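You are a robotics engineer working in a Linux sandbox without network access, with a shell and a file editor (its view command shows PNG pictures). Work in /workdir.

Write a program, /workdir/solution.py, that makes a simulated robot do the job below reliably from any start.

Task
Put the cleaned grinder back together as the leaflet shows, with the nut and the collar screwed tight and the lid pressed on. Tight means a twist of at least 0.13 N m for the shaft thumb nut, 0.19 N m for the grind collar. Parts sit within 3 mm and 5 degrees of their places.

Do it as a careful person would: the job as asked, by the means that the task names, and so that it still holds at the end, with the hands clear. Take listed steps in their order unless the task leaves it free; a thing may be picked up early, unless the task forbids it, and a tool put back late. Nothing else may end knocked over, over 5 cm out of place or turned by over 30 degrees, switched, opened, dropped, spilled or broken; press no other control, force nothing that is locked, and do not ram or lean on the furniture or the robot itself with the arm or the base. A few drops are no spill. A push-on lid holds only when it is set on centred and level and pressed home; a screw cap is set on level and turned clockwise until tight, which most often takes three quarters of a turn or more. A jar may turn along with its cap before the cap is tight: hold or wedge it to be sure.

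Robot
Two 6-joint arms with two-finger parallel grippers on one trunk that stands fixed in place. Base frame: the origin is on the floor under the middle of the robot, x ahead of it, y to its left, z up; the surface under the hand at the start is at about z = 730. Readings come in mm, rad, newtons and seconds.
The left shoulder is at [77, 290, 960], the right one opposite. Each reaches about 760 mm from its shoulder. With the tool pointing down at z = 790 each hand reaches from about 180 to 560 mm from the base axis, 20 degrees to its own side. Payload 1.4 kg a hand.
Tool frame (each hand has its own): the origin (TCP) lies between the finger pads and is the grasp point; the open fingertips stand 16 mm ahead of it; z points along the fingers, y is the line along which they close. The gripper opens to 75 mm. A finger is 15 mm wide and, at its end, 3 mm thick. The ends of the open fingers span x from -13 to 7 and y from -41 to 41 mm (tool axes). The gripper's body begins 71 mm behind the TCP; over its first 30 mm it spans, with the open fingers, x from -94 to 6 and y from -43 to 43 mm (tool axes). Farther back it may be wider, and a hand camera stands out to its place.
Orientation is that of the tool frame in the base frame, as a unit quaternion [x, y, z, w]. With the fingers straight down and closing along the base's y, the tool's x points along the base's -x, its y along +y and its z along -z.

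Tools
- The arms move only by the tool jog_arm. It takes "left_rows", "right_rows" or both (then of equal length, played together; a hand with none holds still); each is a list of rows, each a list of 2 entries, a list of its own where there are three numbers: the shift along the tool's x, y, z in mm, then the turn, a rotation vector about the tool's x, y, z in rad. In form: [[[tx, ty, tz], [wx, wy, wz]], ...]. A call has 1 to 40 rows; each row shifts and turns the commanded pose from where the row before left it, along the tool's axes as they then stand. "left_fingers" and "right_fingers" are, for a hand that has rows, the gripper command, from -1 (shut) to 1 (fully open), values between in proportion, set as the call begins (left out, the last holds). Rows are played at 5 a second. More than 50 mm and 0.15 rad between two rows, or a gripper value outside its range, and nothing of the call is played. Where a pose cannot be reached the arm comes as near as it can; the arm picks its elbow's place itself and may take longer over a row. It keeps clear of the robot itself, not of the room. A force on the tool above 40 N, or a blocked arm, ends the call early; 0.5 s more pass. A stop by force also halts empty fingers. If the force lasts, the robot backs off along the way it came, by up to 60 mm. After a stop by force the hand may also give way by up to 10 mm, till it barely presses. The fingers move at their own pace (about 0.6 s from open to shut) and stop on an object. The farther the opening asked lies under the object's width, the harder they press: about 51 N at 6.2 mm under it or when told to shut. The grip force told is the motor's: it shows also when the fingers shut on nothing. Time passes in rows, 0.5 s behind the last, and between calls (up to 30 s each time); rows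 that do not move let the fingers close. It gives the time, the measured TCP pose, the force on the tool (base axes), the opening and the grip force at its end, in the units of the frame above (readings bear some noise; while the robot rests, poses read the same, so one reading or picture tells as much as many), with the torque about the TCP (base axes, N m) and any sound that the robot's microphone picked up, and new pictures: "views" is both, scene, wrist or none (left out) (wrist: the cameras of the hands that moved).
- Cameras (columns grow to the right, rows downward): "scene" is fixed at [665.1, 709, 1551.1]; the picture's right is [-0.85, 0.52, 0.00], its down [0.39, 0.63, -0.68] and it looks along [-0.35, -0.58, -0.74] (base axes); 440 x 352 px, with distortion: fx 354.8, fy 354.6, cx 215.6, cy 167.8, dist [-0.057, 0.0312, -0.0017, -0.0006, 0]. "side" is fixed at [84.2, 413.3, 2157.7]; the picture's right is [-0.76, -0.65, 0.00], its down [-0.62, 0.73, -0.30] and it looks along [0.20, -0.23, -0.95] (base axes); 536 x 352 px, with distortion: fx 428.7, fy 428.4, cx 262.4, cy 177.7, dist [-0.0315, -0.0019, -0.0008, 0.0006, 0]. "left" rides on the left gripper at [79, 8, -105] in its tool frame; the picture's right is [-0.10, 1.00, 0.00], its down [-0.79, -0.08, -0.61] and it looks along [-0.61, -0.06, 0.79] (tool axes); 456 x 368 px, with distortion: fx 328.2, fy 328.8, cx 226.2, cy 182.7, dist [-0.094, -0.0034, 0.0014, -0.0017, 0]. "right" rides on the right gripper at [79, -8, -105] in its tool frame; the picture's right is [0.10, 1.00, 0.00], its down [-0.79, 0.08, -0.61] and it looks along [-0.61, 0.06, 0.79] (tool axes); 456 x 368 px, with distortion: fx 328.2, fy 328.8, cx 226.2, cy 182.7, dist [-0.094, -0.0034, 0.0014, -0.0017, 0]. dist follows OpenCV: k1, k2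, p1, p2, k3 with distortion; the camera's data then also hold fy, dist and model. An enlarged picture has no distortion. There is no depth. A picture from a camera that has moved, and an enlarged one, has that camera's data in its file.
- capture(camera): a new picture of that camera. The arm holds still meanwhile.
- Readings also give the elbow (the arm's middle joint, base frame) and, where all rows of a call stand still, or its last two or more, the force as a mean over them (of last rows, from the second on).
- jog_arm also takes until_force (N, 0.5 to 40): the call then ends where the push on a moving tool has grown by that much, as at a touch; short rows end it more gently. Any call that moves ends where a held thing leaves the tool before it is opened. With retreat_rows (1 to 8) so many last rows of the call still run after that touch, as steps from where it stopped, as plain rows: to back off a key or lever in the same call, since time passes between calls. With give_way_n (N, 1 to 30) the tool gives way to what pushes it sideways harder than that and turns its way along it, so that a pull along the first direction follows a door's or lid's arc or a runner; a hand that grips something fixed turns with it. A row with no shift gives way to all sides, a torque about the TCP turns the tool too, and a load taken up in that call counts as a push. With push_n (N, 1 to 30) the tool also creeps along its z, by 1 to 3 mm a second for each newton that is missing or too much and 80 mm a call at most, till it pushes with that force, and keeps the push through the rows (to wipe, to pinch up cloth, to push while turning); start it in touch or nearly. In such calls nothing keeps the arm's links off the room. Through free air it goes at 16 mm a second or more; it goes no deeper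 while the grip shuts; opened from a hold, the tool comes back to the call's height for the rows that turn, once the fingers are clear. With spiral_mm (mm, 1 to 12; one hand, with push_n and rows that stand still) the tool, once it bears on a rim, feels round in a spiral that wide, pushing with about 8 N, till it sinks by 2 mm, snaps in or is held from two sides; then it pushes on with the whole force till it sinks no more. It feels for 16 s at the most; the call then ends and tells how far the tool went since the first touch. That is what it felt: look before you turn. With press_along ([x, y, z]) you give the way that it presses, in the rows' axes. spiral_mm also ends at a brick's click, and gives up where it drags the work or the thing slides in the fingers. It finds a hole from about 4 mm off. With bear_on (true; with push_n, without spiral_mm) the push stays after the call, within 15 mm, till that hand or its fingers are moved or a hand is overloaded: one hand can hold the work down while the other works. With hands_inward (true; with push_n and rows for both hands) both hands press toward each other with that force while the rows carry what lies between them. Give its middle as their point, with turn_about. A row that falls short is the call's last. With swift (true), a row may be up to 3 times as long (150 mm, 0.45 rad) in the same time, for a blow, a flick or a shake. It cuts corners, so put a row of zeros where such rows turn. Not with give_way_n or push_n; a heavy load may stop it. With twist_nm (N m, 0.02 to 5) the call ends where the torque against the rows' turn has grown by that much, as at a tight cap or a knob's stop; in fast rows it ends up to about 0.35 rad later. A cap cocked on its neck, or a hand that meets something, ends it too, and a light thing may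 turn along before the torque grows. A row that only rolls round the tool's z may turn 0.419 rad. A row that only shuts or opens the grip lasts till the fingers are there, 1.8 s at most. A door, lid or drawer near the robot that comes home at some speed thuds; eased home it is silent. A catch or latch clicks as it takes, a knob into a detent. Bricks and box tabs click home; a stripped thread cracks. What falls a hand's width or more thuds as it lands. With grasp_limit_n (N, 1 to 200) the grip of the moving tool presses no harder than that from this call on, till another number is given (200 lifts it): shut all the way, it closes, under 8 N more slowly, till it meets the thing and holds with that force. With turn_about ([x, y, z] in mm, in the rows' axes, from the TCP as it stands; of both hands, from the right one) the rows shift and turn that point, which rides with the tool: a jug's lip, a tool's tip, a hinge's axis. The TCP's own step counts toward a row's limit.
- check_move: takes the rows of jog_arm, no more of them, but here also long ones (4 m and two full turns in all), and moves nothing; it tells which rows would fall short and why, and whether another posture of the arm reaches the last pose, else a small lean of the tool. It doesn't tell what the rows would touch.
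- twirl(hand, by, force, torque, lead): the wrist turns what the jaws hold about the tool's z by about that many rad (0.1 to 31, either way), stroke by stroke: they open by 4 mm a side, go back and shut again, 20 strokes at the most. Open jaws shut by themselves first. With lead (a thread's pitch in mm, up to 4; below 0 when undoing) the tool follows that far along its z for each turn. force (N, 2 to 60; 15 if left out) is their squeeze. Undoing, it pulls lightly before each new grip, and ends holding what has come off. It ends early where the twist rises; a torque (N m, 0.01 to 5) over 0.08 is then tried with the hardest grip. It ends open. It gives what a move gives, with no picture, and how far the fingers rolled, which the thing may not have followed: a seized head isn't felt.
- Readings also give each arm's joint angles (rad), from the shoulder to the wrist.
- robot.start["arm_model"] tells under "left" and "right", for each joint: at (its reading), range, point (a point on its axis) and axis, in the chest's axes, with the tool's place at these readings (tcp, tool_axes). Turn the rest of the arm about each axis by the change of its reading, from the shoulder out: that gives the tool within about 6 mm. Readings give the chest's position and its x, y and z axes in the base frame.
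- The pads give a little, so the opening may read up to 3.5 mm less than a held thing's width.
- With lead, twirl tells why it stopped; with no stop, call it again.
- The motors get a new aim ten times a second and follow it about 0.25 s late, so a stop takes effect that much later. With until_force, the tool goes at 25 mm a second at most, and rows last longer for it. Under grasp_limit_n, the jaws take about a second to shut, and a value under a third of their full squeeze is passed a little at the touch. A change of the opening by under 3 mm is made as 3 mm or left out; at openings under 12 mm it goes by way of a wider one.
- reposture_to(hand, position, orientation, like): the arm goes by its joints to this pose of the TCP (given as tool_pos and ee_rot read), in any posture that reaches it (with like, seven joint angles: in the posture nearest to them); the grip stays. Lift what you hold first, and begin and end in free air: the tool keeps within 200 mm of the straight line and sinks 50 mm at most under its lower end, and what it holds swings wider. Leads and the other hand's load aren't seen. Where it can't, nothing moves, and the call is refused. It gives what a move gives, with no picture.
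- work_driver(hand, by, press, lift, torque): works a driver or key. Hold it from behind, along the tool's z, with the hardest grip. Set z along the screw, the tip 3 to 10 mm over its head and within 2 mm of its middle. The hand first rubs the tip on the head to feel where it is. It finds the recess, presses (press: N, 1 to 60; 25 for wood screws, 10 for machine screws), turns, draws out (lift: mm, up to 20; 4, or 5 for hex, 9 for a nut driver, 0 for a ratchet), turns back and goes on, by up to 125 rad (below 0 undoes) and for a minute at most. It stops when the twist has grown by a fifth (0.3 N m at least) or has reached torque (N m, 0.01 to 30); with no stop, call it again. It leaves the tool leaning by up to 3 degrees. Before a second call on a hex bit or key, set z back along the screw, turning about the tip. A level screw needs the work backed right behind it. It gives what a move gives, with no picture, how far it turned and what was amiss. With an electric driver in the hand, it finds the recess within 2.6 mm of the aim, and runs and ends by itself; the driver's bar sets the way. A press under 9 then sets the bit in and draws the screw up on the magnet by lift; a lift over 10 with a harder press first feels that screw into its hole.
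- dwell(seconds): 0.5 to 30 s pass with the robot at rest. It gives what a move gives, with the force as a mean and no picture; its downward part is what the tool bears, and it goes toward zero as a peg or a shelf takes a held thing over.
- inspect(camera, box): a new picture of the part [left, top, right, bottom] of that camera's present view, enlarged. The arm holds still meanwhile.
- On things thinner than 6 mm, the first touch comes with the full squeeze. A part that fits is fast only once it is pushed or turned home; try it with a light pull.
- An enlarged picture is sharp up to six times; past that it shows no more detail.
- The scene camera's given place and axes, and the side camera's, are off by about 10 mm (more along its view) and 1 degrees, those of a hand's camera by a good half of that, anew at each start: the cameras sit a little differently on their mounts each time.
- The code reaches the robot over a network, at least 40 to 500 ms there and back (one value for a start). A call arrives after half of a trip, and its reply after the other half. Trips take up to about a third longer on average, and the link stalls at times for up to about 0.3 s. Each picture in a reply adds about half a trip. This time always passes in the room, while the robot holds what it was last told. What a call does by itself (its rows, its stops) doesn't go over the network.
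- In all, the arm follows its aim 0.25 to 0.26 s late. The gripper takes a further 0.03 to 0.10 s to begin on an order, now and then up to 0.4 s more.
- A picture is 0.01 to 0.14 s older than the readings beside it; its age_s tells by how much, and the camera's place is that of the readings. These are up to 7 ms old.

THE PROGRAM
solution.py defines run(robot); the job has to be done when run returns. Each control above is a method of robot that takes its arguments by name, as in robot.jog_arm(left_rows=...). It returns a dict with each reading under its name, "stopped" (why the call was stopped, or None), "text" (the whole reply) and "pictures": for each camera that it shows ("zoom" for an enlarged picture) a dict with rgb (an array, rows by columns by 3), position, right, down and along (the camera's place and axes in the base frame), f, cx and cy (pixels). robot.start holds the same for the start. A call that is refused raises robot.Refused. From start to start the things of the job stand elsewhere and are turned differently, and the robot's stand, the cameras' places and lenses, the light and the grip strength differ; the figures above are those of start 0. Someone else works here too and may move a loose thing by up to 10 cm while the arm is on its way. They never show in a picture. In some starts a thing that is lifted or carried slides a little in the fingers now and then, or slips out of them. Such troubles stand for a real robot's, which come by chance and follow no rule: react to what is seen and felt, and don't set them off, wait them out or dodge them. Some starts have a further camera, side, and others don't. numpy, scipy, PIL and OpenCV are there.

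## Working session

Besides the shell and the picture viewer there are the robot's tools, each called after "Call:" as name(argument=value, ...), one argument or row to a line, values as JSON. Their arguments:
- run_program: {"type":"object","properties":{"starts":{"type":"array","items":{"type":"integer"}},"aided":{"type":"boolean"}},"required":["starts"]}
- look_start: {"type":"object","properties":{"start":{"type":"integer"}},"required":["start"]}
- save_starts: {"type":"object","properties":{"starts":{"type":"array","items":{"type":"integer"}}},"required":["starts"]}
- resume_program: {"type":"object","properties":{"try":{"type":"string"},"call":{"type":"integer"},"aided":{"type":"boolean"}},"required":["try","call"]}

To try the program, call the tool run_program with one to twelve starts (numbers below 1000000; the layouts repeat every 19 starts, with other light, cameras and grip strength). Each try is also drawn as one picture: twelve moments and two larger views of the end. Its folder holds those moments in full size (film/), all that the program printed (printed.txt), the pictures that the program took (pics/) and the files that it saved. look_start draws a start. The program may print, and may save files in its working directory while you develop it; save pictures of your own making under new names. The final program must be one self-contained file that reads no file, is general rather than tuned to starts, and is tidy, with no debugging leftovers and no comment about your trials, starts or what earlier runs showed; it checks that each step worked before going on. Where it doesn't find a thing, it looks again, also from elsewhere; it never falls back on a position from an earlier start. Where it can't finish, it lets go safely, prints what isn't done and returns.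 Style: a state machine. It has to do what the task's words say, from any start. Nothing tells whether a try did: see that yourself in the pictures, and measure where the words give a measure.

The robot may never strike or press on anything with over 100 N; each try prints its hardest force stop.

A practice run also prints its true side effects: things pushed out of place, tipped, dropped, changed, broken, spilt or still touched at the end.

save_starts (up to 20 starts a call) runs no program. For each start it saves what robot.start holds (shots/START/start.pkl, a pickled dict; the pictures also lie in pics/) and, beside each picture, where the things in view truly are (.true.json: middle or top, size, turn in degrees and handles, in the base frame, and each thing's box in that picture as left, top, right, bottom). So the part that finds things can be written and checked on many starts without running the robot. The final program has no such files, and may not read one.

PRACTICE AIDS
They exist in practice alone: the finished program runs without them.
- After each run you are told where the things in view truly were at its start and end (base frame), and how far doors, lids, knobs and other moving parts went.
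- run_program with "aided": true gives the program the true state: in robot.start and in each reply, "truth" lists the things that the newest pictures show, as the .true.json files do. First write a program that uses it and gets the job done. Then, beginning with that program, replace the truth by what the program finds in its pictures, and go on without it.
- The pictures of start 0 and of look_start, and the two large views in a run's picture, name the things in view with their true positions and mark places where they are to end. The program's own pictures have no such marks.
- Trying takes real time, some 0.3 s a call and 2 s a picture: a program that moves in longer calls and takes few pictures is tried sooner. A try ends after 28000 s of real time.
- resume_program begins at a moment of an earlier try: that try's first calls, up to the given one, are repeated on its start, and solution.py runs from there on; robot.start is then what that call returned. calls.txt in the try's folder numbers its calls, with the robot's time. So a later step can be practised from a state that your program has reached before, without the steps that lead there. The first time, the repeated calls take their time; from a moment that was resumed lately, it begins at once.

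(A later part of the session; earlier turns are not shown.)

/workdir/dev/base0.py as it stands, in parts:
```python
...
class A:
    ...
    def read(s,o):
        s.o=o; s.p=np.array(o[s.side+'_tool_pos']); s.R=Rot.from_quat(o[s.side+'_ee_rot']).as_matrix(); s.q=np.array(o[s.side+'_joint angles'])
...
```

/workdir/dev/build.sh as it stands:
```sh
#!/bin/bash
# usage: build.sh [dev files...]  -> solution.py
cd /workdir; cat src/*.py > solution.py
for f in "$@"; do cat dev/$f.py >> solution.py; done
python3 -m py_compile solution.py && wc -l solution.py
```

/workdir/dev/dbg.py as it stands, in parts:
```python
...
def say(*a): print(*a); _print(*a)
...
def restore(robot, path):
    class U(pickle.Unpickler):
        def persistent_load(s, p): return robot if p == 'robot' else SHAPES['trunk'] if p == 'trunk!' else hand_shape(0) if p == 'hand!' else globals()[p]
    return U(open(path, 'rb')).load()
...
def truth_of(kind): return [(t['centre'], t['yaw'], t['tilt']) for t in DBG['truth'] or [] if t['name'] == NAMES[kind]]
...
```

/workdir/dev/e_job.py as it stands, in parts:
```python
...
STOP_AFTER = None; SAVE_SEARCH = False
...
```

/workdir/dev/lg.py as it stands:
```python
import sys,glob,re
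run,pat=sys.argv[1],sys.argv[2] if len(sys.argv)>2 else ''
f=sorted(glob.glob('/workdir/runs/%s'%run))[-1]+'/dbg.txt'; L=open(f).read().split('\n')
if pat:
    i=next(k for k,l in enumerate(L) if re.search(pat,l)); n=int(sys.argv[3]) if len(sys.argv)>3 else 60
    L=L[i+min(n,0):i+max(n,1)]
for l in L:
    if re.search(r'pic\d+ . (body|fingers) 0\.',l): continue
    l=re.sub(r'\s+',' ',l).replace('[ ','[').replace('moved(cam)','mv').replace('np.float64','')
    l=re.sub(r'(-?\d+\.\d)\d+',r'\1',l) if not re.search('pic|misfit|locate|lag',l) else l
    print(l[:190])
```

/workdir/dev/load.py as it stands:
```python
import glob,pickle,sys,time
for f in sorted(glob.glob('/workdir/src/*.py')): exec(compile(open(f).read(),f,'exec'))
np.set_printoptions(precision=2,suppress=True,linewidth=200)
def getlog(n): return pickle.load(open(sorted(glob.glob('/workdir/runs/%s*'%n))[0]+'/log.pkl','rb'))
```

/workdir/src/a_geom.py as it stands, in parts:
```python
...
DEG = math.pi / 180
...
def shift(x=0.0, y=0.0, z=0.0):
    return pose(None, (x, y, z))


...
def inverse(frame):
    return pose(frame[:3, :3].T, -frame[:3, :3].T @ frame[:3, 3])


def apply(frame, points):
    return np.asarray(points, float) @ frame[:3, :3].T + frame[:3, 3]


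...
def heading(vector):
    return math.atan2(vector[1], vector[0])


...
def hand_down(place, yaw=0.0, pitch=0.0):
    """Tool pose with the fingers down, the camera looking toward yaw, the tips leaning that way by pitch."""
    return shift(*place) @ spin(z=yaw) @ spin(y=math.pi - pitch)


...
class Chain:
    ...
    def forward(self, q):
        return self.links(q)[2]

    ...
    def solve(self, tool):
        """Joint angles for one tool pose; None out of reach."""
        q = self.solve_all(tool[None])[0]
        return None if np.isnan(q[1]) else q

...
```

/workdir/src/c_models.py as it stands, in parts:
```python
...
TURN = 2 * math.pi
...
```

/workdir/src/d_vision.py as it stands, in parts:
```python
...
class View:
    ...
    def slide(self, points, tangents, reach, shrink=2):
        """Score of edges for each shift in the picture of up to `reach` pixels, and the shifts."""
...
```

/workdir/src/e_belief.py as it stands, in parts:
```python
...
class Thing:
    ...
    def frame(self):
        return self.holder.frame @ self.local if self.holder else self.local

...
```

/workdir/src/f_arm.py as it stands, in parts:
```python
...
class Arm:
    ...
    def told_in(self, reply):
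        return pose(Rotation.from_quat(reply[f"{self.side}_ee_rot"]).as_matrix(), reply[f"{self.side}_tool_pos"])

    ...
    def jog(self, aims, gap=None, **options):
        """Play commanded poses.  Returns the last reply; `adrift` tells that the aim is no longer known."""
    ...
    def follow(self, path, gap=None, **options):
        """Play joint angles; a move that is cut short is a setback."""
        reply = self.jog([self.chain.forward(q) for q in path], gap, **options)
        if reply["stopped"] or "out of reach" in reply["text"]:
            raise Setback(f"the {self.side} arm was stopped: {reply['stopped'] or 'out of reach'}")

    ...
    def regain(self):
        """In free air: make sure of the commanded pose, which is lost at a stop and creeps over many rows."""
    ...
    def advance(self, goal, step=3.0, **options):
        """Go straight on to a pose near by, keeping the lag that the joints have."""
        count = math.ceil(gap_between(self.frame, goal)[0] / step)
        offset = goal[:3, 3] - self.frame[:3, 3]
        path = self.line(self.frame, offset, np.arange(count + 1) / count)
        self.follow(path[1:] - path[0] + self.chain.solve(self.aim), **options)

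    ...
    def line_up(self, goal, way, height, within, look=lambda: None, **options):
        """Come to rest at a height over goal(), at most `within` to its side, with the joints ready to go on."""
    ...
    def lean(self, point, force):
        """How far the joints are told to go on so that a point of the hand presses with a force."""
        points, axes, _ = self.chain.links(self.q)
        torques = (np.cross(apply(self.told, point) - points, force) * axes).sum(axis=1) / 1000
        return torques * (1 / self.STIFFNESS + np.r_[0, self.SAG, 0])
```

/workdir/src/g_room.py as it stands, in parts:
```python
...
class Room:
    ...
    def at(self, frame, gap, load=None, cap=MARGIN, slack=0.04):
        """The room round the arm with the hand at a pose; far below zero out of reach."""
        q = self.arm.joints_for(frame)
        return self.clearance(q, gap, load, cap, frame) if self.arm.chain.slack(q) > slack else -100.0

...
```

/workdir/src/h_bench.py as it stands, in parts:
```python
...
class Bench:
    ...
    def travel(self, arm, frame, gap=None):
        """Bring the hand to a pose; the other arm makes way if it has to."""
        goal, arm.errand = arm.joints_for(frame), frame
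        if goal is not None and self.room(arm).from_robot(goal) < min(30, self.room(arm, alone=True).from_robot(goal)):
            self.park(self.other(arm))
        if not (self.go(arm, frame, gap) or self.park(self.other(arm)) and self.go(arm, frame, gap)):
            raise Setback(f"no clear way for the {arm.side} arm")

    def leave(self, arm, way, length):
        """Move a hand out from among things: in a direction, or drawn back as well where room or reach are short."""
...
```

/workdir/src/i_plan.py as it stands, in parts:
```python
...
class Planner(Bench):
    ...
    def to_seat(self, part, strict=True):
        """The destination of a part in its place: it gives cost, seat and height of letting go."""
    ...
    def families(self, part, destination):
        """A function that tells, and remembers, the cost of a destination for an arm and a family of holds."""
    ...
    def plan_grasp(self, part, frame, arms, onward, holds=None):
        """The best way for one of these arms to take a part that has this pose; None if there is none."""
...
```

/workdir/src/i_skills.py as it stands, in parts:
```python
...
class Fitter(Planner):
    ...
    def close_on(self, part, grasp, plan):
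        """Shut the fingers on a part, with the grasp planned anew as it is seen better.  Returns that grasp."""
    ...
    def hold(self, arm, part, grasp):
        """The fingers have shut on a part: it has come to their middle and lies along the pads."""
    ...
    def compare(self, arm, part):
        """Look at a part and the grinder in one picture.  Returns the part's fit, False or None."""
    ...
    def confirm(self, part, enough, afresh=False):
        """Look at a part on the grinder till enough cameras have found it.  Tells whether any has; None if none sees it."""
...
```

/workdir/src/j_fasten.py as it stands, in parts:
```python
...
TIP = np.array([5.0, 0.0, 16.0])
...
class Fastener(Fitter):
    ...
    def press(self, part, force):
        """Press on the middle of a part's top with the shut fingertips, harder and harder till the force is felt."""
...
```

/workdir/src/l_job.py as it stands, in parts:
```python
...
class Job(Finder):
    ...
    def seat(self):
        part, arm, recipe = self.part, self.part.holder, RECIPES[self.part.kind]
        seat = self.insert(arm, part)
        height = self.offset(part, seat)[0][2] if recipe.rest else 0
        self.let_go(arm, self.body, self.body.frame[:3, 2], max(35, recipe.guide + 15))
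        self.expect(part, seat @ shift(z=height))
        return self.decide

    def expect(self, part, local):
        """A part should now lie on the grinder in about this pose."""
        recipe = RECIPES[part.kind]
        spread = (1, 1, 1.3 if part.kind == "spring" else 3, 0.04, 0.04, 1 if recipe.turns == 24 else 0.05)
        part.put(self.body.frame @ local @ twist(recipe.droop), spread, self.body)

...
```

Call:
run_program(
  starts=[3,11,14,16],
  aided=true,
)

```text
start 3: the program ran to its end; ended at 575 s after 362 calls; force stops 0; side effects: gr lid is still touched; picture: runs/044_start3/film.png
truly, at the start (base frame, mm): blue grinder body middle [286.0, 77.0, 822.0], turned -86.0 degrees; catch cup middle [345.0, 211.0, 769.0], turned 178.0 degrees; grinder chute middle [260.0, 258.0, 757.0], turned 22.0 degrees; brass sweeper middle [311.0, 603.0, 736.0], turned 32.0 degrees; cone burr middle [230.0, 364.0, 744.0], turned -80.0 degrees; white spacer middle [380.0, 470.0, 750.0], turned -90.0 degrees; carrier spring middle [446.0, 339.0, 747.0], turned -164.0 degrees; carrier spring middle [434.0, 221.0, 747.0], turned 31.0 degrees; carrier spring middle [499.0, 285.0, 747.0], turned 176.0 degrees; red burr carrier middle [487.0, 222.0, 752.0], turned -89.0 degrees; ring burr middle [436.0, 512.0, 751.0], turned 156.0 degrees; orange bean guard middle [546.0, -207.0, 755.0], turned 74.0 degrees; blue hopper middle [307.0, -318.0, 758.0], turned -91.0 degrees; rubber bellows middle [413.0, -107.0, 759.0], turned 75.0 degrees; shaft thumb nut middle [341.0, 422.0, 746.0], turned 95.0 degrees; grind collar middle [462.0, 14.0, 762.0], turned 60.0 degrees
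truly, at the end (base frame, mm): blue grinder body middle [286.0, 78.0, 822.0], turned -86.0 degrees; catch cup middle [345.0, 211.0, 769.0], turned 178.0 degrees; grinder chute middle [260.0, 258.0, 757.0], turned 22.0 degrees; brass sweeper middle [311.0, 603.0, 736.0], turned 32.0 degrees; cone burr middle [230.0, 364.0, 744.0], turned -80.0 degrees; white spacer middle [380.0, 470.0, 750.0], turned -90.0 degrees; carrier spring middle [446.0, 339.0, 747.0], turned -164.0 degrees; carrier spring middle [434.0, 221.0, 747.0], turned 31.0 degrees; carrier spring middle [499.0, 285.0, 747.0], turned 176.0 degrees; red burr carrier middle [487.0, 222.0, 752.0], turned -89.0 degrees; ring burr middle [436.0, 512.0, 751.0], turned 156.0 degrees; orange bean guard middle [546.0, -207.0, 755.0], turned 74.0 degrees; blue hopper middle [316.0, 80.0, 935.0], turned -57.0 degrees; rubber bellows middle [314.0, 80.0, 966.0], turned 75.0 degrees; shaft thumb nut middle [341.0, 422.0, 746.0], turned 95.0 degrees; grind collar middle [319.0, 80.0, 903.0], turned 75.0 degrees
hover F [ 1.2 -1.2 -0.4] handz 1010.1 lid-bell [-0.33 -0.35  0.69] tilt 0.4 bell [ 0.61 -0.67 -0.08] true [] [966.0]
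ask 8 F [-1.9 -0.4  9. ] handz 998.4 lid-bell [-0.37 -0.42  0.87] tilt 0.5 bell [ 0.71 -0.67 -0.35] true [] [966.0]
ask 14 F [-1.4  0.7 13. ] handz 997.9 lid-bell [-0.39 -0.46  0.91] tilt 0.7 bell [ 0.66 -0.68 -0.41] true [] [966.0]
ask 20 F [-2.4 -0.1 20. ] handz 997.1 lid-bell [-0.36 -0.42  0.84] tilt 0.7 bell [ 0.61 -0.71 -0.45] true [] [966.0]
ask 26 F [-2.6 -1.  24.6] handz 993.4 lid-bell [-0.34 -0.39  0.8 ] tilt 0.6 bell [ 0.65 -0.8  -0.42] true [] [966.0]
ask 32 F [-1.8  0.4 29.9] handz 991.2 lid-bell [-0.33 -0.37  0.81] tilt 0.6 bell [ 0.56 -0.8  -0.45] true [] [966.0]
ask 37 F [-2.8 -0.5 34.4] handz 990.8 lid-bell [-0.35 -0.4   0.84] tilt 0.7 bell [ 0.45 -0.85 -0.48] true [] [966.0]
ask 41 F [-4.8 -0.1 37.1] handz 990.3 lid-bell [-0.33 -0.35  0.78] tilt 0.6 bell [ 0.36 -0.86 -0.54] true [] [966.0]
after [-4.8 -0.1 37.1] F [-1.1  0.8 -0.9] handz 1030.1 lid-bell [-0.23 -0.23  0.79] tilt 0.8 bell [ 0.73 -1.04 -0.29] true [] [966.0]
hover F [ 1.  -0.4  0.5] handz 1009.7 lid-bell [-0.13  0.03  0.42] tilt 0.2 bell [ 0.74 -0.97  0.29] true [] [966.0]
push_n F [-6.7  3.7 29.8] handz 990.9 lid-bell [-0.15 -0.1   0.61] tilt 0.4 bell [ 0.4  -0.7  -0.26] true [] [966.0]
after push_n F [-3.4  2.5 11.4] handz 997.5 lid-bell [-0.11 -0.07  0.65] tilt 0.5 bell [ 0.54 -0.65 -0.13] true [] [966.0]
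[c362 t575 r837]

start 11: the program ran to its end; ended at 538 s after 347 calls; force stops 0; side effects: none; picture: runs/044_start11/film.png
truly, at the start (base frame, mm): blue grinder body middle [377.0, -5.0, 827.0], turned -90.0 degrees; catch cup middle [352.0, 194.0, 769.0], turned -95.0 degrees; grinder chute middle [494.0, -8.0, 757.0], turned 177.0 degrees; brass sweeper middle [221.0, 369.0, 741.0], turned 139.0 degrees; cone burr middle [314.0, 322.0, 748.0], turned -79.0 degrees; white spacer middle [380.0, 370.0, 750.0], turned -90.0 degrees; carrier spring middle [339.0, 262.0, 747.0], turned -48.0 degrees; carrier spring middle [455.0, 119.0, 747.0], turned 48.0 degrees; carrier spring middle [389.0, 141.0, 747.0], turned -172.0 degrees; red burr carrier middle [482.0, 179.0, 752.0], turned -169.0 degrees; ring burr middle [492.0, 410.0, 751.0], turned -111.0 degrees; orange bean guard middle [227.0, -267.0, 751.0], turned 127.0 degrees; blue hopper middle [357.0, -307.0, 758.0], turned -165.0 degrees; rubber bellows middle [435.0, -216.0, 759.0], turned 87.0 degrees; shaft thumb nut middle [222.0, 292.0, 736.0], turned -46.0 degrees; grind collar middle [328.0, -134.0, 762.0], turned -72.0 degrees
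truly, at the end (base frame, mm): blue grinder body middle [377.0, -6.0, 827.0], turned -90.0 degrees; catch cup middle [352.0, 194.0, 769.0], turned -95.0 degrees; grinder chute middle [494.0, -8.0, 757.0], turned 177.0 degrees; brass sweeper middle [221.0, 369.0, 741.0], turned 139.0 degrees; cone burr middle [314.0, 322.0, 748.0], turned -79.0 degrees; white spacer middle [380.0, 370.0, 750.0], turned -90.0 degrees; carrier spring middle [339.0, 262.0, 747.0], turned -48.0 degrees; carrier spring middle [455.0, 119.0, 747.0], turned 48.0 degrees; carrier spring middle [389.0, 141.0, 747.0], turned -172.0 degrees; red burr carrier middle [482.0, 179.0, 752.0], turned -169.0 degrees; ring burr middle [492.0, 410.0, 751.0], turned -111.0 degrees; orange bean guard middle [227.0, -267.0, 751.0], turned 127.0 degrees; blue hopper middle [415.0, -6.0, 937.0], turned -148.0 degrees; rubber bellows middle [415.0, -6.0, 968.0], turned 111.0 degrees; shaft thumb nut middle [222.0, 292.0, 736.0], turned -46.0 degrees; grind collar middle [415.0, -6.0, 905.0], turned -50.0 degrees
hover F [2.1 0.6 1.3] handz 1008.7 lid-bell [ 0.52 -0.23  1.21] tilt 0.9 bell [ 0.17 -0.02  0.58] true [] [968.0]
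ask 8 F [-0.8 -1.1  6.9] handz 1001.2 lid-bell [ 0.57 -0.53  0.95] tilt 1.2 bell [ 0.15 -0.21  0.68] true [] [968.0]
ask 14 F [ 0.5  1.3 13.5] handz 999.4 lid-bell [ 0.6  -0.79  0.75] tilt 1.4 bell [ 0.18 -0.39  0.87] true [] [968.0]
ask 20 F [-0.8 -0.6 19.7] handz 997.1 lid-bell [ 0.61 -0.94  0.77] tilt 1.4 bell [ 0.19 -0.58  0.76] true [] [968.0]
ask 26 F [ 0.3  0.1 23.4] handz 991.2 lid-bell [ 0.68 -1.15  0.6 ] tilt 1.5 bell [ 0.28 -0.69  0.85] true [] [968.0]
ask 32 F [-0.8 -0.5 28.7] handz 989.2 lid-bell [ 0.68 -1.21  0.62] tilt 1.5 bell [ 0.25 -0.79  0.87] true [] [968.0]
ask 37 F [ 0.6  0.4 33.7] handz 988.2 lid-bell [ 0.68 -1.34  0.56] tilt 1.5 bell [ 0.27 -0.91  0.86] true [] [968.0]
ask 41 F [-0.2  0.3 37.5] handz 987.2 lid-bell [ 0.71 -1.37  0.55] tilt 1.5 bell [ 0.29 -0.97  0.81] true [] [968.0]
after [-0.2  0.3 37.5] F [-2.7 -2.2 -1.6] handz 1033.4 lid-bell [ 0.73 -1.42  0.61] tilt 1.4 bell [ 0.56 -0.91  1.07] true [] [968.0]
[c347 t537 r805]

start 14: the program ran to its end; ended at 466 s after 326 calls; force stops 0; side effects: none; picture: runs/044_start14/film.png
truly, at the start (base frame, mm): blue grinder body middle [321.0, 93.0, 827.0], turned -110.0 degrees; catch cup middle [300.0, 225.0, 769.0], turned -90.0 degrees; grinder chute middle [243.0, 271.0, 757.0], turned 176.0 degrees; brass sweeper middle [373.0, 574.0, 736.0], turned -82.0 degrees; cone burr middle [566.0, 379.0, 746.0], turned -89.0 degrees; white spacer middle [380.0, 470.0, 750.0], turned -90.0 degrees; carrier spring middle [365.0, 222.0, 747.0], turned -23.0 degrees; carrier spring middle [372.0, 356.0, 747.0], turned 131.0 degrees; carrier spring middle [463.0, 154.0, 747.0], turned -176.0 degrees; red burr carrier middle [505.0, 250.0, 752.0], turned -104.0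 degrees; ring burr middle [454.0, 391.0, 751.0], turned 36.0 degrees; orange bean guard middle [268.0, -219.0, 755.0], turned -137.0 degrees; blue hopper middle [268.0, -306.0, 758.0], turned 19.0 degrees; rubber bellows middle [417.0, -61.0, 759.0], turned 146.0 degrees; shaft thumb nut middle [441.0, 501.0, 746.0], turned -114.0 degrees; grind collar middle [315.0, -55.0, 762.0], turned -90.0 degrees
truly, at the end (base frame, mm): blue grinder body middle [321.0, 93.0, 827.0], turned -110.0 degrees; catch cup middle [300.0, 225.0, 769.0], turned -90.0 degrees; grinder chute middle [243.0, 271.0, 757.0], turned 176.0 degrees; brass sweeper middle [373.0, 574.0, 736.0], turned -82.0 degrees; cone burr middle [566.0, 379.0, 746.0], turned -89.0 degrees; white spacer middle [380.0, 470.0, 750.0], turned -90.0 degrees; carrier spring middle [365.0, 222.0, 747.0], turned -23.0 degrees; carrier spring middle [372.0, 356.0, 747.0], turned 131.0 degrees; carrier spring middle [463.0, 154.0, 747.0], turned -176.0 degrees; red burr carrier middle [505.0, 250.0, 752.0], turned -104.0 degrees; ring burr middle [454.0, 391.0, 751.0], turned 36.0 degrees; orange bean guard middle [268.0, -219.0, 755.0], turned -137.0 degrees; blue hopper middle [357.0, 81.0, 937.0], turned 34.0 degrees; rubber bellows middle [357.0, 81.0, 968.0], turned 162.0 degrees; shaft thumb nut middle [441.0, 501.0, 746.0], turned -114.0 degrees; grind collar middle [357.0, 80.0, 905.0], turned -66.0 degrees
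hover F [ 1.5 -1.1  0.4] handz 1011.6 lid-bell [-0.49 -0.1   0.52] tilt 0.1 bell [ 0.03  0.17 -0.42] true [] [968.0]
ask 8 F [ 0.9 -0.7  8.4] handz 1000.2 lid-bell [-0.43 -0.01  0.31] tilt 0.0 bell [ 0.01  0.24 -0.23] true [] [968.0]
ask 14 F [-0.1 -0.3 14.6] handz 998.5 lid-bell [-0.19  0.07  0.56] tilt 0.0 bell [ 0.06  0.33 -0.54] true [] [968.0]
ask 20 F [ 1.2 -0.5 20.5] handz 996.6 lid-bell [-0.13  0.23  0.27] tilt 0.1 bell [-0.06  0.39 -0.31] true [] [968.0]
ask 26 F [ 1.3 -0.6 24.8] handz 992.4 lid-bell [0.16 0.31 0.44] tilt 0.0 bell [ 0.01  0.46 -0.53] true [] [968.0]
ask 32 F [ 0.6 -1.8 31.1] handz 990.8 lid-bell [0.15 0.38 0.26] tilt 0.1 bell [-0.05  0.44 -0.32] true [] [968.0]
ask 37 F [ 1.1 -2.  35.2] handz 989.8 lid-bell [0.49 0.61 0.3 ] tilt 0.1 bell [-0.06  0.5  -0.42] true [] [968.0]
after [ 1.1 -2.  35.2] F [-1.9  2.9 -2.1] handz 1032.8 lid-bell [0.72 0.74 0.11] tilt 0.1 bell [0.19 0.51 0.1 ] true [] [968.0]
[c326 t466 r687]

start 16: the program ran to its end; ended at 775 s after 462 calls; force stops 0; side effects: none; picture: runs/044_start16/film.png
truly, at the start (base frame, mm): blue grinder body middle [448.0, -36.0, 827.0], turned 7.0 degrees; catch cup middle [431.0, 167.0, 769.0], turned 116.0 degrees; grinder chute middle [691.0, 231.0, 741.0], turned 160.0 degrees; brass sweeper middle [396.0, 350.0, 746.0], turned 139.0 degrees; cone burr middle [496.0, 340.0, 748.0], turned -108.0 degrees; white spacer middle [475.0, 398.0, 750.0], turned -89.0 degrees; carrier spring middle [470.0, 246.0, 747.0], turned 86.0 degrees; red burr carrier middle [528.0, 221.0, 752.0], turned 88.0 degrees; ring burr middle [612.0, 416.0, 751.0], turned 28.0 degrees; orange bean guard middle [484.0, -263.0, 755.0], turned 146.0 degrees; blue hopper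 middle [353.0, -312.0, 758.0], turned 12.0 degrees; rubber bellows middle [576.0, -85.0, 759.0], turned -160.0 degrees; shaft thumb nut middle [362.0, 512.0, 736.0], turned 33.0 degrees; grind collar middle [676.0, -52.0, 760.0], turned 84.0 degrees; walnut bellows lid middle [636.0, -301.0, 749.0], turned -153.0 degrees; grinder parts board middle [501.0, 23.0, 749.0], turned -89.0 degrees
truly, at the end (base frame, mm): blue grinder body middle [448.0, -35.0, 827.0], turned 7.0 degrees; catch cup middle [431.0, 167.0, 769.0], turned 116.0 degrees; grinder chute middle [691.0, 231.0, 741.0], turned 160.0 degrees; brass sweeper middle [396.0, 350.0, 746.0], turned 139.0 degrees; cone burr middle [496.0, 340.0, 748.0], turned -108.0 degrees; white spacer middle [475.0, 398.0, 750.0], turned -89.0 degrees; carrier spring middle [470.0, 246.0, 747.0], turned 86.0 degrees; red burr carrier middle [528.0, 221.0, 752.0], turned 88.0 degrees; ring burr middle [612.0, 416.0, 751.0], turned 28.0 degrees; orange bean guard middle [484.0, -263.0, 755.0], turned 146.0 degrees; blue hopper middle [443.0, 2.0, 937.0], turned 58.0 degrees; rubber bellows middle [442.0, 2.0, 968.0], turned -156.0 degrees; shaft thumb nut middle [362.0, 512.0, 736.0], turned 33.0 degrees; grind collar middle [443.0, 2.0, 905.0], turned 79.0 degrees; walnut bellows lid middle [442.0, 2.0, 993.0], turned -108.0 degrees; grinder parts board middle [501.0, 23.0, 749.0], turned -89.0 degrees
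lid-bell [-0.15 -0.45  1.37] tilt 0.6 bell [-0.3  -0.67  0.89] true [993.0] [968.0]
ask 8 F [-0.3 -0.9  8.1] handz 1002.7 lid-bell [-0.1  -0.5   1.12] tilt 0.8 bell [-0.26 -0.6   0.89] true [993.0] [968.0]
ask 14 F [-0.2 -1.6 14.8] handz 1001.2 lid-bell [-0.13 -0.41  1.13] tilt 0.9 bell [-0.17 -0.56  0.82] true [993.0] [968.0]
ask 20 F [ 0.  -0.8 20.9] handz 998.0 lid-bell [-0.17 -0.29  1.15] tilt 0.9 bell [-0.1  -0.44  0.74] true [993.0] [968.0]
ask 26 F [-1.  -1.5 23.7] handz 992.1 lid-bell [-0.21 -0.2   1.15] tilt 1.0 bell [-0.02 -0.42  0.7 ] true [993.0] [968.0]
ask 32 F [-1.5 -0.7 29.5] handz 990.9 lid-bell [-0.23 -0.09  1.18] tilt 0.9 bell [ 0.02 -0.44  0.58] true [993.0] [968.0]
ask 37 F [-2.7 -1.8 33.6] handz 990.2 lid-bell [-0.25 -0.06  1.13] tilt 1.0 bell [ 0.07 -0.31  0.6 ] true [993.0] [968.0]
ask 41 F [-2.2 -3.2 38.5] handz 989.2 lid-bell [-0.29 -0.01  1.16] tilt 1.0 bell [ 0.1  -0.19  0.56] true [993.0] [968.0]
after [-2.2 -3.2 38.5] F [-3.2 -3.3 -4.5] handz 1035.1 lid-bell [-0.42  0.25  1.47] tilt 0.8 bell [ 0.35 -0.59  0.73] true [993.0] [968.0]
hover F [1.  0.7 0.7] handz 1010.8 lid-bell [-0.27 -0.12  1.2 ] tilt 0.9 bell [ 0.58 -0.58  0.66] true [993.0] [968.0]
push_n F [-0.2  0.8  4.1] handz 962.2 lid-bell [-0.39  0.22  1.51] tilt 0.5 bell [ 0.8  -1.15  0.3 ] true [993.0] [968.0]
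after push_n F [-2.5 -1.3 -1.3] handz 971.6 lid-bell [-0.4   0.22  1.51] tilt 0.5 bell [ 0.75 -0.98  0.27] true [996.0] [972.0]
hover F [2.5 1.1 0.5] handz 1011.4 lid-bell [-0.32 -0.13  1.64] tilt 0.4 bell [ 0.26 -1.38  0.26] true [993.0] [968.0]
after [ 0.6 -1.  34. ] F [1.2 2.2 0.5] handz 1036.7 lid-bell [-0.34  0.15  1.56] tilt 0.4 bell [ 0.42 -1.5   0.41] true [993.0] [968.0]
hover F [ 1.6 -1.6  0.6] handz 1010.6 lid-bell [-0.69  0.47  1.8 ] tilt 0.4 bell [ 0.13 -1.56  0.19] true [993.0] [968.0]
after [-0.8  0.7 31.6] F [-1.4  1.5 -2.2] handz 1033.9 lid-bell [-0.69  0.47  1.8 ] tilt 0.4 bell [ 0.13 -1.56  0.19] true [993.0] [968.0]
hover F [ 3.2 -3.1  2.8] handz 1009.8 lid-bell [-0.54  0.21  1.61] tilt 0.9 bell [-0.53 -1.99 -0.2 ] true [993.0] [968.0]
after [-0.3  1.1 33. ] F [-2.2  0.9 -2.9] handz 1033.9 lid-bell [-0.54  0.21  1.61] tilt 0.9 bell [-0.53 -1.99 -0.2 ] true [993.0] [968.0]
hover F [1.7 0.8 1.4] handz 1010.8 lid-bell [-0.18 -0.16  1.25] tilt 1.3 bell [-0.14 -1.54  1.21] true [993.0] [968.0]
after [ 0.3 -0.1 34.7] F [-2.8 -1.7 -1.8] handz 1035.9 lid-bell [-0.18 -0.16  1.25] tilt 1.3 bell [-0.14 -1.54  1.21] true [993.0] [968.0]
[c462 t774 r1139]
```

```bash
cd /workdir; cat tmp/lidv.py; for s in 042_start3 042_start9 042_start17 042_start11 042_start14 042_start16 044_start16 043_start16; do echo "--- $s"; python3 dev/lg.py $s '== seat lid' 60 | grep -v "pic.* \(hopper\|body\|collar\)" | awk '/== press_lid|hover/{exit}1' | cut -c1-110 | tail -14; done
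```

```text
exec(open('/workdir/dev/load.py').read())
rows=[]
for s,idx in eval(sys.argv[1]):
    L=[e for e in pickle.load(open('/workdir/runs/%s/log.pkl'%s,'rb')) if e['kind']=='lid']
    row=[]
    for i in idx:
        e=L[i]; p=e['pic']; im=cv2.imdecode(p['jpg'],1)[...,::-1]
        R=np.c_[p['right'],p['down'],p['along']]; c0=apply(e['frame'],(0,0,5)); c0=c0+28*unit((p['position']-c0)*(1,1,0))
        c=(c0-p['position'])@R; u=c[:2]/c[2]*p['f']+(p['cx'],p['cy']); k=p['f']/c[2]
        z=4.2/k; M=np.array([[-z,0,130+z*u[0]],[0,-z,105+z*u[1]]])
        o=cv2.warpAffine(np.ascontiguousarray(im),M,(260,150),flags=cv2.INTER_CUBIC); o=(255*(o/255.)**0.5).astype(np.uint8)
        t=[t for t in e['truth'] if 'lid' in t['name']]
        cv2.putText(o,'%s p%d %s'%(s[9:],e['n'],t[0]['centre'][2] if t else ''),(2,14),0,0.5,(0,255,255),1); row.append(o)
    rows.append(np.hstack(row))
cv2.imwrite('/workdir/tmp/a.png',np.vstack(rows))
--- 042_start3
 pic191 r lid 0.70/339 mv [-0. -0. 0.1] no truth
 pic192 l bellows 0.64/202 mv [-0.1 -0.3 -0.3] err [0.9 -0.6 0.8] tilt 4.0/4
 pic192 l lid 0.65/282 mv [-0.5 0.1 -0.2] no truth
 offset [-0.0 0.7 2.4] tilt 0.5
 grip (62.3,) -> 62.3 read-aim [-0.7 -0.0 -0.8]
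== check lid [c895 t1291 r2223]
 pic193 l bellows 0.62/237 mv [0. -0. -0.1] err [0.9 -0.5 0.8] tilt 4.0/4
 pic193 l lid 0.77/375 mv [0.1 -0.5 0.1] no truth
 pic194 r bellows 0.70/184 mv [0.1 0.2 -0.1] err [0.9 -0.5 0.8] tilt 4.0/4
 pic194 r lid 0.72/389 mv [0.5 0.6 -0.5] no truth
 confirm True
 offset [-0.1 0.6 2.3] tilt 0.7
 misfit 0.40 true []
 misfit 0.40 true []
--- 042_start9
 pic206 r lid 0.78/332 mv [0. -0.5 0.3] err [-6.3 -2.1 1.2] tilt 0.3/0
 glide miss [0.2 0.7 2.5] bias [0.1 0.6 2.0]
 pic207 r bellows 0.77/214 mv [0. -0.1 -0.5] err [-6.3 -2.8 1.1] tilt 0.3/0
 pic207 r lid 0.74/333 mv [0. -0. 0.] err [-6.1 -2.8 0.7] tilt 0.5/0
 pic208 l bellows 0.65/228 mv [0. -0.3 -0.1] err [-6.3 -2.8 1. ] tilt 0.3/0
 pic208 l lid 0.64/279 mv [-0.2 0.3 -0.1] err [-6.3 -2.9 0.9] tilt 0.3/0
 offset [-0.5 -0.7 5.0] tilt 0.6
 advance miss [-0.3 0.3 -1.0]
 offset [0.2 -0.2 2.5] tilt 0.5
 advance miss [-0.1 -0.1 -0.3]
 offset [0. 0.2 1.7] tilt 0.4
 pic209 r bellows 0.80/211 mv [-0.1 -0. -0.2] err [-6.3 -1.9 1. ] tilt 0.3/0
 pic209 r lid 0.76/335 mv [0. -0.1 0.1] err [-5.9 -2.9 0.6] tilt 0.4/0
 pic210 l bellows 0.65/170 mv [-0.1 0. -0.1] err [-6.4 -1.8 1. ] tilt 0.3/0
--- 042_start17
 pic210 r lid 0.77/273 mv [0. -0.1 0.1] no truth
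 pic211 l bellows 0.51/153 mv [-0. -0. 0.] err [-0.6 -0.6 -0.4] tilt 8.2/8
 pic211 l lid 0.67/199 mv [-1. 1.2 -0.3] no truth
 offset [0.3 0.3 0.6] tilt 0.1
 grip (62.4,) -> 62.4 read-aim [0.9 0.8 1.0]
== check lid [c1425 t1822 r3378]
 pic212 l bellows 0.65/196 mv [0. 0. -0.] err [-0.5 -1.4 -0.4] tilt 8.2/8
 pic212 l lid 0.70/301 mv [0.7 0.2 -0. ] no truth
 pic213 r bellows 0.83/128 mv [-0.2 1.4 0.2] err [-0.5 -1.5 -0.3] tilt 8.2/8
 pic213 r lid 0.66/377 mv [0.4 -1. 0.3] no truth
 confirm True
 offset [0.3 0.1 0.9 ] tilt 0.6
 misfit 0.13 true []
 misfit 0.13 true []
--- 042_start11
 pic206 r lid 0.71/341 mv [0. -0.1 0. ] no truth
 pic207 l bellows 0.55/191 mv [0.1 -0. -0.1] err [-2.5 -0.8 1.1] tilt 0.2/0
 pic207 l lid 0.65/252 mv [0.3 -0.2 0. ] no truth
 offset [0.1 -0.1 2.2 ] tilt 0.6
 grip (62.3,) -> 62.2 read-aim [1.0 -1.4 -0.2]
== check lid [c1042 t1505 r2312]
 pic208 l bellows 0.59/198 mv [0. -0. -0.] err [-2.5 -0.8 1. ] tilt 0.2/0
 pic208 l lid 0.72/321 mv [0.3 -0. 0.1] no truth
 pic209 r bellows 0.76/167 mv [0. -0.5 -0.2] err [-2.5 -0.9 1. ] tilt 0.2/0
 pic209 r lid 0.65/387 mv [-0.1 0. -0.1] no truth
 confirm True
 offset [-0. -0.2 2.1] tilt 0.6
 misfit 0.30 true []
 misfit 0.30 true []
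--- 042_start14
 pic180 l lid 0.78/337 mv [0.1 -0. 0.1] no truth
 pic181 r bellows 0.53/224 mv [-0. 0.1 -0.2] err [-0.8 -0. 1. ] tilt 0.5/0
 pic181 r lid 0.69/297 mv [-0.1 0.2 -0.2] no truth
 offset [-0.2 -0.5 1.9] tilt 1.2
 grip (62.3,) -> 62.3 read-aim [0.8 0.6 0.0]
== check lid [c814 t1123 r1693]
 pic182 l bellows 0.91/197 mv [0. 0.2 -0.5] err [-0.8 -0. 1. ] tilt 0.5/0
 pic182 l lid 0.73/395 mv [-0.4 -0.1 0.5] no truth
 pic183 r bellows 0.54/222 mv [-0. 0. -0.2] err [-0.8 -0. 1. ] tilt 0.5/0
 pic183 r lid 0.64/387 mv [-0.2 0.1 -0.1] no truth
 confirm True
 offset [-0.2 -0.4 1.6] tilt 0.6
 misfit 0.19 true []
 misfit 0.19 true []
--- 042_start16
 pic256 r lid 0.70/343 mv [-0. 0. -0.] err [2.5 -0.4 0.5] tilt 0.5/0
 pic257 l bellows 0.70/172 mv [-0. 0. -0.] err [1.7 -0.3 0.8] tilt 0.2/0
 pic257 l lid 0.61/292 mv [-0.1 0.1 -0.1] err [2.4 -0.4 0.5] tilt 0.4/0
 offset [-0.6 0.8 2.4] tilt 0.5
 grip (62.4,) -> 62.3 read-aim [-0.3 0.3 -1.3]
== check lid [c1275 t2110 r4072]
 pic258 l bellows 0.64/223 mv [-0. 0. -0.] err [1.7 -0.3 0.7] tilt 0.1/0
 pic258 l lid 0.64/383 mv [0.3 -0.5 -0. ] err [2.5 -0.3 0. ] tilt 0.6/0
 pic259 r bellows 0.78/176 mv [-0.1 -0.1 -0.1] err [1.7 -0.3 0.7] tilt 0.1/0
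 pic259 r lid 0.66/387 mv [0.7 0.4 -0.3] err [1.9 0. 0.3] tilt 0.6/0
 confirm True
 offset [0.2 0.8 2.2] tilt 0.7
 misfit 0.34 true [([1.4, -0.5, 244.0], 0)]
 misfit 0.34 true [([1.4, -0.5, 244.0], 0)]
--- 044_start16
 offset [-0.7 0.6 1.6] tilt 0.4
 misfit 0.37 true [([2.4, -0.6, 244.0], 0)]
 misfit 0.37 true [([2.4, -0.6, 244.0], 0)]
 glide miss [-1.6 -0.9 1.4] bias [-1.3 -0.7 1.1]
 pic46 l bellows 0.76/178 mv [-0.1 -0.3 0.2] err [1.1 -0.1 0.8] tilt 0.1/0
 pic46 l lid 0.71/366 mv [0. 0.1 -0.1] err [1.9 -0.9 -0. ] tilt 0.5/0
 glide miss [0.9 1.1 -0.2] bias [-0.8 -0.1 1.0]
 pic47 l bellows 0.74/172 mv [-0.1 -0.2 0. ] err [1.1 -0.1 0.8] tilt 0.1/0
 pic47 l lid 0.71/368 mv [-0. 0. -0.1] err [1.9 -0.9 -0. ] tilt 0.6/0
 advance miss [0.2 1.3 -4.4]
 lean ask [0.6 -0.3 -13.9] F [1.5 -1. 1. ] z 1019.8
 lean ask [-0.5 -0.1 -27.9] F [-1.5 0.1 13.9] z 1015.7
 lean ask [-0.2 -1.0 -34.3] F [0.3 -1. 25.6] z 1006.3
 lean ask [-2.1 1.2 -36.8] F [-1.9 2.1 29.5] z 1004.5
--- 043_start16
 confirm True
 glide miss [-0.6 0.8 -1.9] bias [-0.5 0.6 -1.5]
 pic11 r ghost FAIL mv [0. 0. 0.] 
 pic11 r bellows 0.68/227 mv [0.4 -0.3 -0.5] err [0.6 -0.5 0.3] tilt 0.2/0
 pic11 r lid 0.67/374 mv [0.1 0.2 -0.1] err [0.9 -0.5 1.1] tilt 0.5/0
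 glide miss [1.7 -0.8 0.6] bias [0.3 0.2 -1.2]
 pic12 r ghost FAIL mv [0. 0. 0.] 
 pic12 r bellows 0.73/261 mv [0.1 0.5 -0.1] err [0.6 -0.5 0.4] tilt 0.1/0
 pic12 r lid 0.67/370 mv [0.1 -0.3 0.2] err [0.8 -0.4 1.1] tilt 0.5/0
 glide miss [0.3 -0.6 -0.4] bias [0.5 0. -1.4]
 pic13 l ghost FAIL mv [0. 0. 0.] 
 pic13 l bellows 0.55/297 mv [0.9 -0.1 -0. ] err [0.9 -0.4 0.4] tilt 0.1/0
 pic13 l lid 0.78/383 mv [0.1 -1.2 -0.1] err [1.3 -0.3 -0.1] tilt 0.4/0
 offset [0.4 0.1 0.5] tilt 0.4
```

```bash
cd /workdir; python3 tmp/lidv.py "[('044_start3',[-15,-13,-8,-5,-1]),('044_start11',[-13,-11,-9,-5,-1]),('044_start14',[-12,-10,-8,-4,-1]),('044_start16',[-27,-24,-20,-12,-1]),('043_start16',[-10,-8,-7,-4,-1])]"; grep -n "lid\|bellows" src/c_models.py; grep -n -A8 '"bellows"\|"lid"' src/c_models.py | head -60
```

```text
198:    "bellows": turned([(22.5, 0), (25, 0), (25, 6), (27.8, 6), (28, 38), (22.5, 38)], (3,), (0, 1, 3, 4, 5)),
199:    "lid": turned([(0, 0), (21.5, 0), (21.5, 5), (28.5, 5), (28.5, 15), (26.5, 18), (0, 18)], (3,), (1, 3, 4, 5)),
198:    "bellows": turned([(22.5, 0), (25, 0), (25, 6), (27.8, 6), (28, 38), (22.5, 38)], (3,), (0, 1, 3, 4, 5)),
199:    "lid": turned([(0, 0), (21.5, 0), (21.5, 5), (28.5, 5), (28.5, 15), (26.5, 18), (0, 18)], (3,), (1, 3, 4, 5)),
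200-}
201-# The stand as something that hides things: shape, pose and margin.
202-STAND = (SHAPES["trunk"], shift(6, 0, 7), 3.0)
```

View /workdir/tmp/a.png

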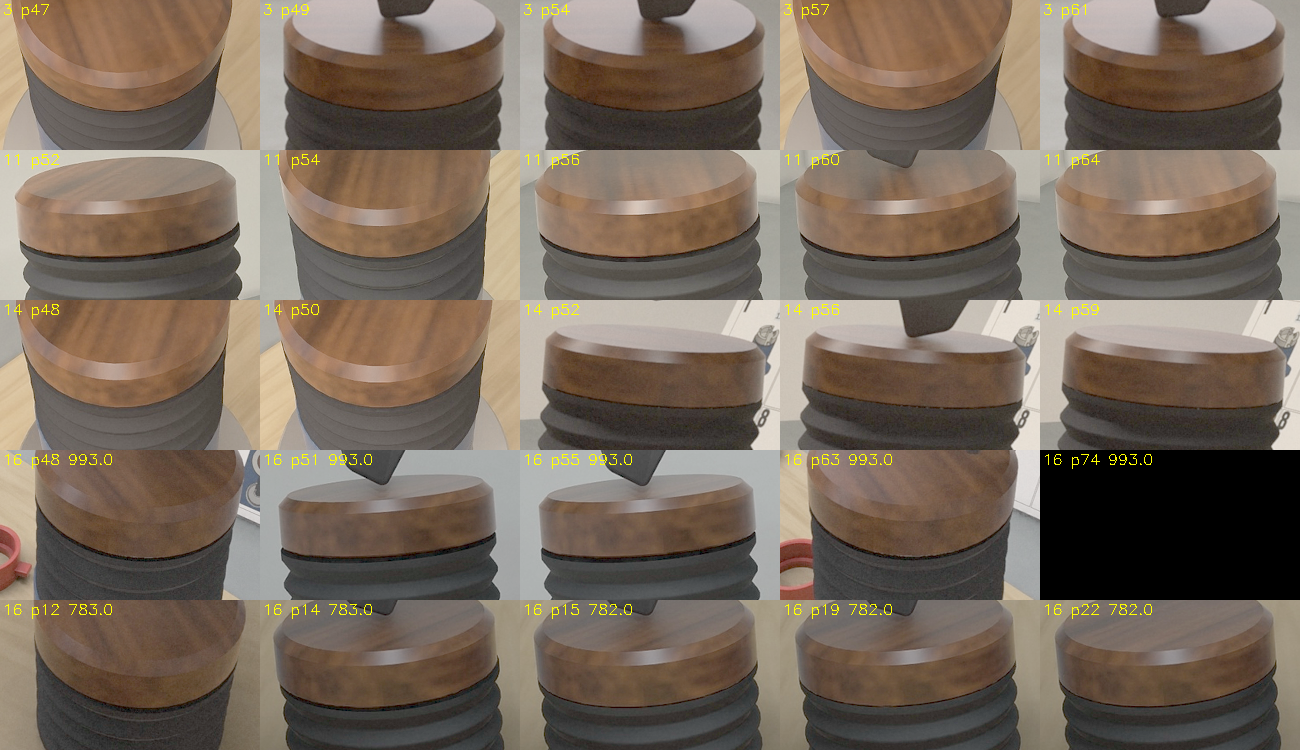

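```bash
cd /workdir; grep -n "CHECKPOINT\|^== " runs/044_start16/dbg.txt | tail -8; grep -ci "click\|sound" runs/04[34]*/dbg.txt; ls runs/044_start16; awk 'NR>=285 && NR<=345' runs/044_start16/calls.txt | cut -c1-130; grep -l restore dev/*.py
```

```text
293:== fetch bellows [c289 t499 r745]
308:== seat bellows [c307 t522 r761]
355:== check bellows [c331 t565 r834]
369:== choose None [c333 t565 r836]
370:CHECKPOINT 15 call 333
371:== fetch lid [c333 t565 r836]
381:== seat lid [c343 t580 r844]
413:== check lid [c359 t603 r888]
runs/043_start11/dbg.txt:0
runs/043_start14/dbg.txt:0
runs/043_start16/dbg.txt:0
runs/043_start3/dbg.txt:0
runs/044_start11/dbg.txt:0
runs/044_start14/dbg.txt:0
runs/044_start16/dbg.txt:0
runs/044_start3/dbg.txt:0
calls.txt
cp_12.pkl
cp_13.pkl
cp_14.pkl
cp_15.pkl
dbg
dbg.txt
film
film.png
log.pkl
pan
pics
printed.txt
solution.py
285 496.2 s jog_arm
286 497.5 s jog_arm
287 498.9 s jog_arm
288 499.1 s inspect
289 499.8 s inspect
290 501.4 s reposture_to
291 504.6 s jog_arm
292 504.8 s inspect
293 506.8 s jog_arm
294 507.1 s inspect
295 508.9 s jog_arm
296 509.9 s jog_arm
297 510.8 s jog_arm
298 511.8 s jog_arm
299 512.0 s inspect
300 513.5 s jog_arm
301 514.5 s jog_arm
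302 515.5 s jog_arm
303 516.6 s jog_arm
304 517.9 s jog_arm
305 518.9 s jog_arm
306 520.5 s jog_arm
307 521.8 s jog_arm
308 525.1 s jog_arm
309 525.3 s inspect
310 528.9 s jog_arm
311 529.1 s inspect
312 532.4 s jog_arm
313 532.5 s inspect
314 534.4 s inspect
315 537.2 s jog_arm
316 537.4 s inspect
317 539.1 s inspect
318 542.1 s jog_arm
319 544.6 s jog_arm
320 545.8 s jog_arm
321 548.3 s jog_arm
322 551.0 s jog_arm
323 553.4 s jog_arm
324 555.9 s jog_arm
325 558.5 s jog_arm
326 559.6 s jog_arm
327 559.8 s inspect
328 561.4 s inspect
329 562.7 s jog_arm
330 563.8 s jog_arm
331 565.2 s jog_arm
332 565.4 s inspect
333 565.9 s inspect
334 570.1 s jog_arm
335 570.3 s inspect
336 571.8 s jog_arm
337 572.8 s jog_arm
338 574.2 s jog_arm
339 575.2 s jog_arm
340 576.5 s jog_arm
341 577.4 s jog_arm
342 579.0 s jog_arm
343 580.4 s jog_arm
344 581.2 s reposture_to
345 584.8 s jog_arm
dev/dbg.py
dev/e_nut.py
dev/ol.py
dev/sim.py
```

```bash
cd /workdir; sed -n 413,424p runs/044_start16/dbg.txt | cut -c1-120; sed -n 358,366p runs/044_start16/calls.txt; cp dev/x.py dev/x_lidbody.py; cat > dev/x.py <<'EOF'

LIMIT = 1500; STOP_AFTER = None; SAVE_SEARCH = False
def home(tag):
    l, bl = truth_of('lid'), truth_of('bellows'); say(tag, l, bl)
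    return l and l[0][0][2] - bl[0][0][2] < 23.5
def lid_test(b):
    bell, lid = (next(p for p in b.parts if p.kind == k) for k in ('bellows', 'lid'))
    way = b.body.frame[:3, 2]
    def peek(arm, tag):
        b.compare(arm, lid); return home('%s F %s' % (tag, arm.force))
    def approach():
        top, choices = apply(lid.local, (0, 0, 18)), []
        for arm, pitch in itertools.product(b.arms, np.arange(5, 65, 5) * DEG):
            local = hand_down(top, heading(-apply(inverse(b.body.frame), arm.chain.base)), pitch) @ shift(*-TIP)
            room = b.room(arm, [lid], alone=True)
            if all(room.at(shift(*(h * way)) @ b.body.frame @ local, 0, slack=0.1) > 3 for h in (-5, 32)): choices.append((pitch, arm.side == 'left', arm, local))
        _, _, arm, local = min(choices)
        b.travel(arm, shift(*(32 * way)) @ b.body.frame @ local, 0)
        arm.line_up(lambda: b.body.frame @ local, way, 10, 1.5, lambda: b.compare(arm, lid))
        arm.advance(shift(*(-3 * way)) @ b.body.frame @ local)
        return arm
    def push(arm, touch, F, n=6):
        arm.jog([arm.chain.forward(q) for q in np.linspace(arm.chain.solve(arm.aim), touch + arm.lean(TIP, np.array(F, float)), n)[1:]])
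    def off(arm, touch):
        if not arm.adrift: arm.follow(np.linspace(arm.chain.solve(arm.aim), touch, 10)[1:])
        b.leave(arm, way, 30)
    arm = approach(); touch = arm.chain.solve(arm.aim)
    push(arm, touch, (0, 0, -22))
    if peek(arm, 'plain'): return
    for r in (3, 6, 9):
        for a in np.arange(0, TURN, TURN / 8): push(arm, touch, (r * math.cos(a), r * math.sin(a), -22), 3)
        if peek(arm, 'circle %d' % r): return
    off(arm, touch)
    for k in range(5):
        onward = b.families(lid, b.to_seat(lid)); g = b.plan_grasp(lid, lid.frame, b.arms, onward)
        g = b.close_on(lid, g, lambda arms: b.plan_grasp(lid, lid.frame, arms, onward)); arm = g.arm; b.hold(arm, lid, g)
        touch = arm.chain.solve(arm.aim)
        if k == 0:
            if peek(arm, 'gripped'): return
            push(arm, touch, (0, 0, -20))
            if peek(arm, 'grip push'): return
            for r in (3, 6):
                for a in np.arange(0, TURN, TURN / 8): push(arm, touch, (r * math.cos(a), r * math.sin(a), -20), 3)
                if peek(arm, 'grip circle %d' % r): return
            push(arm, touch, (0, 0, 0))
        arm.slide(13 * way); peek(arm, 'lifted')
        b.part = lid; b.seat(); b.confirm(lid, 2); home('set')
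        try: b.press(lid, 25)
        except Setback as e: say(e)
        b.confirm(lid, 1)
        if home('reseated %d' % k): return
def work(robot):
    b = restore(robot, '/workdir/runs/044_start16/cp_15.pkl'); b.robot = robot
    for arm in b.arms:
        arm.aim = arm.told_in(robot.start); arm.adrift = True; arm.read(robot.start); arm.regain()
    lid = b.part = next(p for p in b.parts if p.kind == 'lid')
    b.expect(lid, shift(z=243.6)); b.confirm(lid, 2); home('begin')
    lid_test(b)
EOF
dev/build.sh dbg e_common e_job x
```

```text
== check lid [c359 t603 r888]
   pic44 l body FAIL moved(cam) [0. 0. 0.] err [ 2.5 -2.3 -0.1] tilt 0.3/0
   pic44 l hopper 0.77/93 moved(cam) [0.  0.1 0. ] err [ 2.1 -1.5  1. ] tilt 0.3/0
   pic44 l bellows 0.64/192 moved(cam) [-0.  0.  0.] err [ 1.2 -0.1  0.8] tilt 0.2/0
   pic44 l lid 0.74/317 moved(cam) [-0.6 -0.2  0.2] err [ 2.7 -1.2 -0.1] tilt 0.5/0
   pic45 r body FAIL moved(cam) [0. 0. 0.] err [ 2.5 -2.3 -0.1] tilt 0.3/0
   pic45 r hopper 0.74/66 moved(cam) [0.1 0.9 0.1] err [ 2.  -1.5  1. ] tilt 0.3/0
   pic45 r bellows 0.77/168 moved(cam) [-0.  -0.3 -0.2] err [ 1.2 -0.1  0.8] tilt 0.1/0
   pic45 r lid 0.67/389 moved(cam) [ 0.8 -0.1 -0.2] err [ 2.  -0.9 -0.1] tilt 0.5/0
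   confirm True
   offset [-0.78  0.67  1.62] tilt 0.4
   misfit 0.37 true [([2.4, -0.6, 244.0], 0)]
358 601.7 s jog_arm
359 603.1 s jog_arm
360 603.3 s inspect
361 603.9 s inspect
362 607.8 s jog_arm
363 609.9 s jog_arm
364 612.4 s jog_arm
365 612.5 s inspect
366 615.4 s jog_arm
3134 solution.py
```

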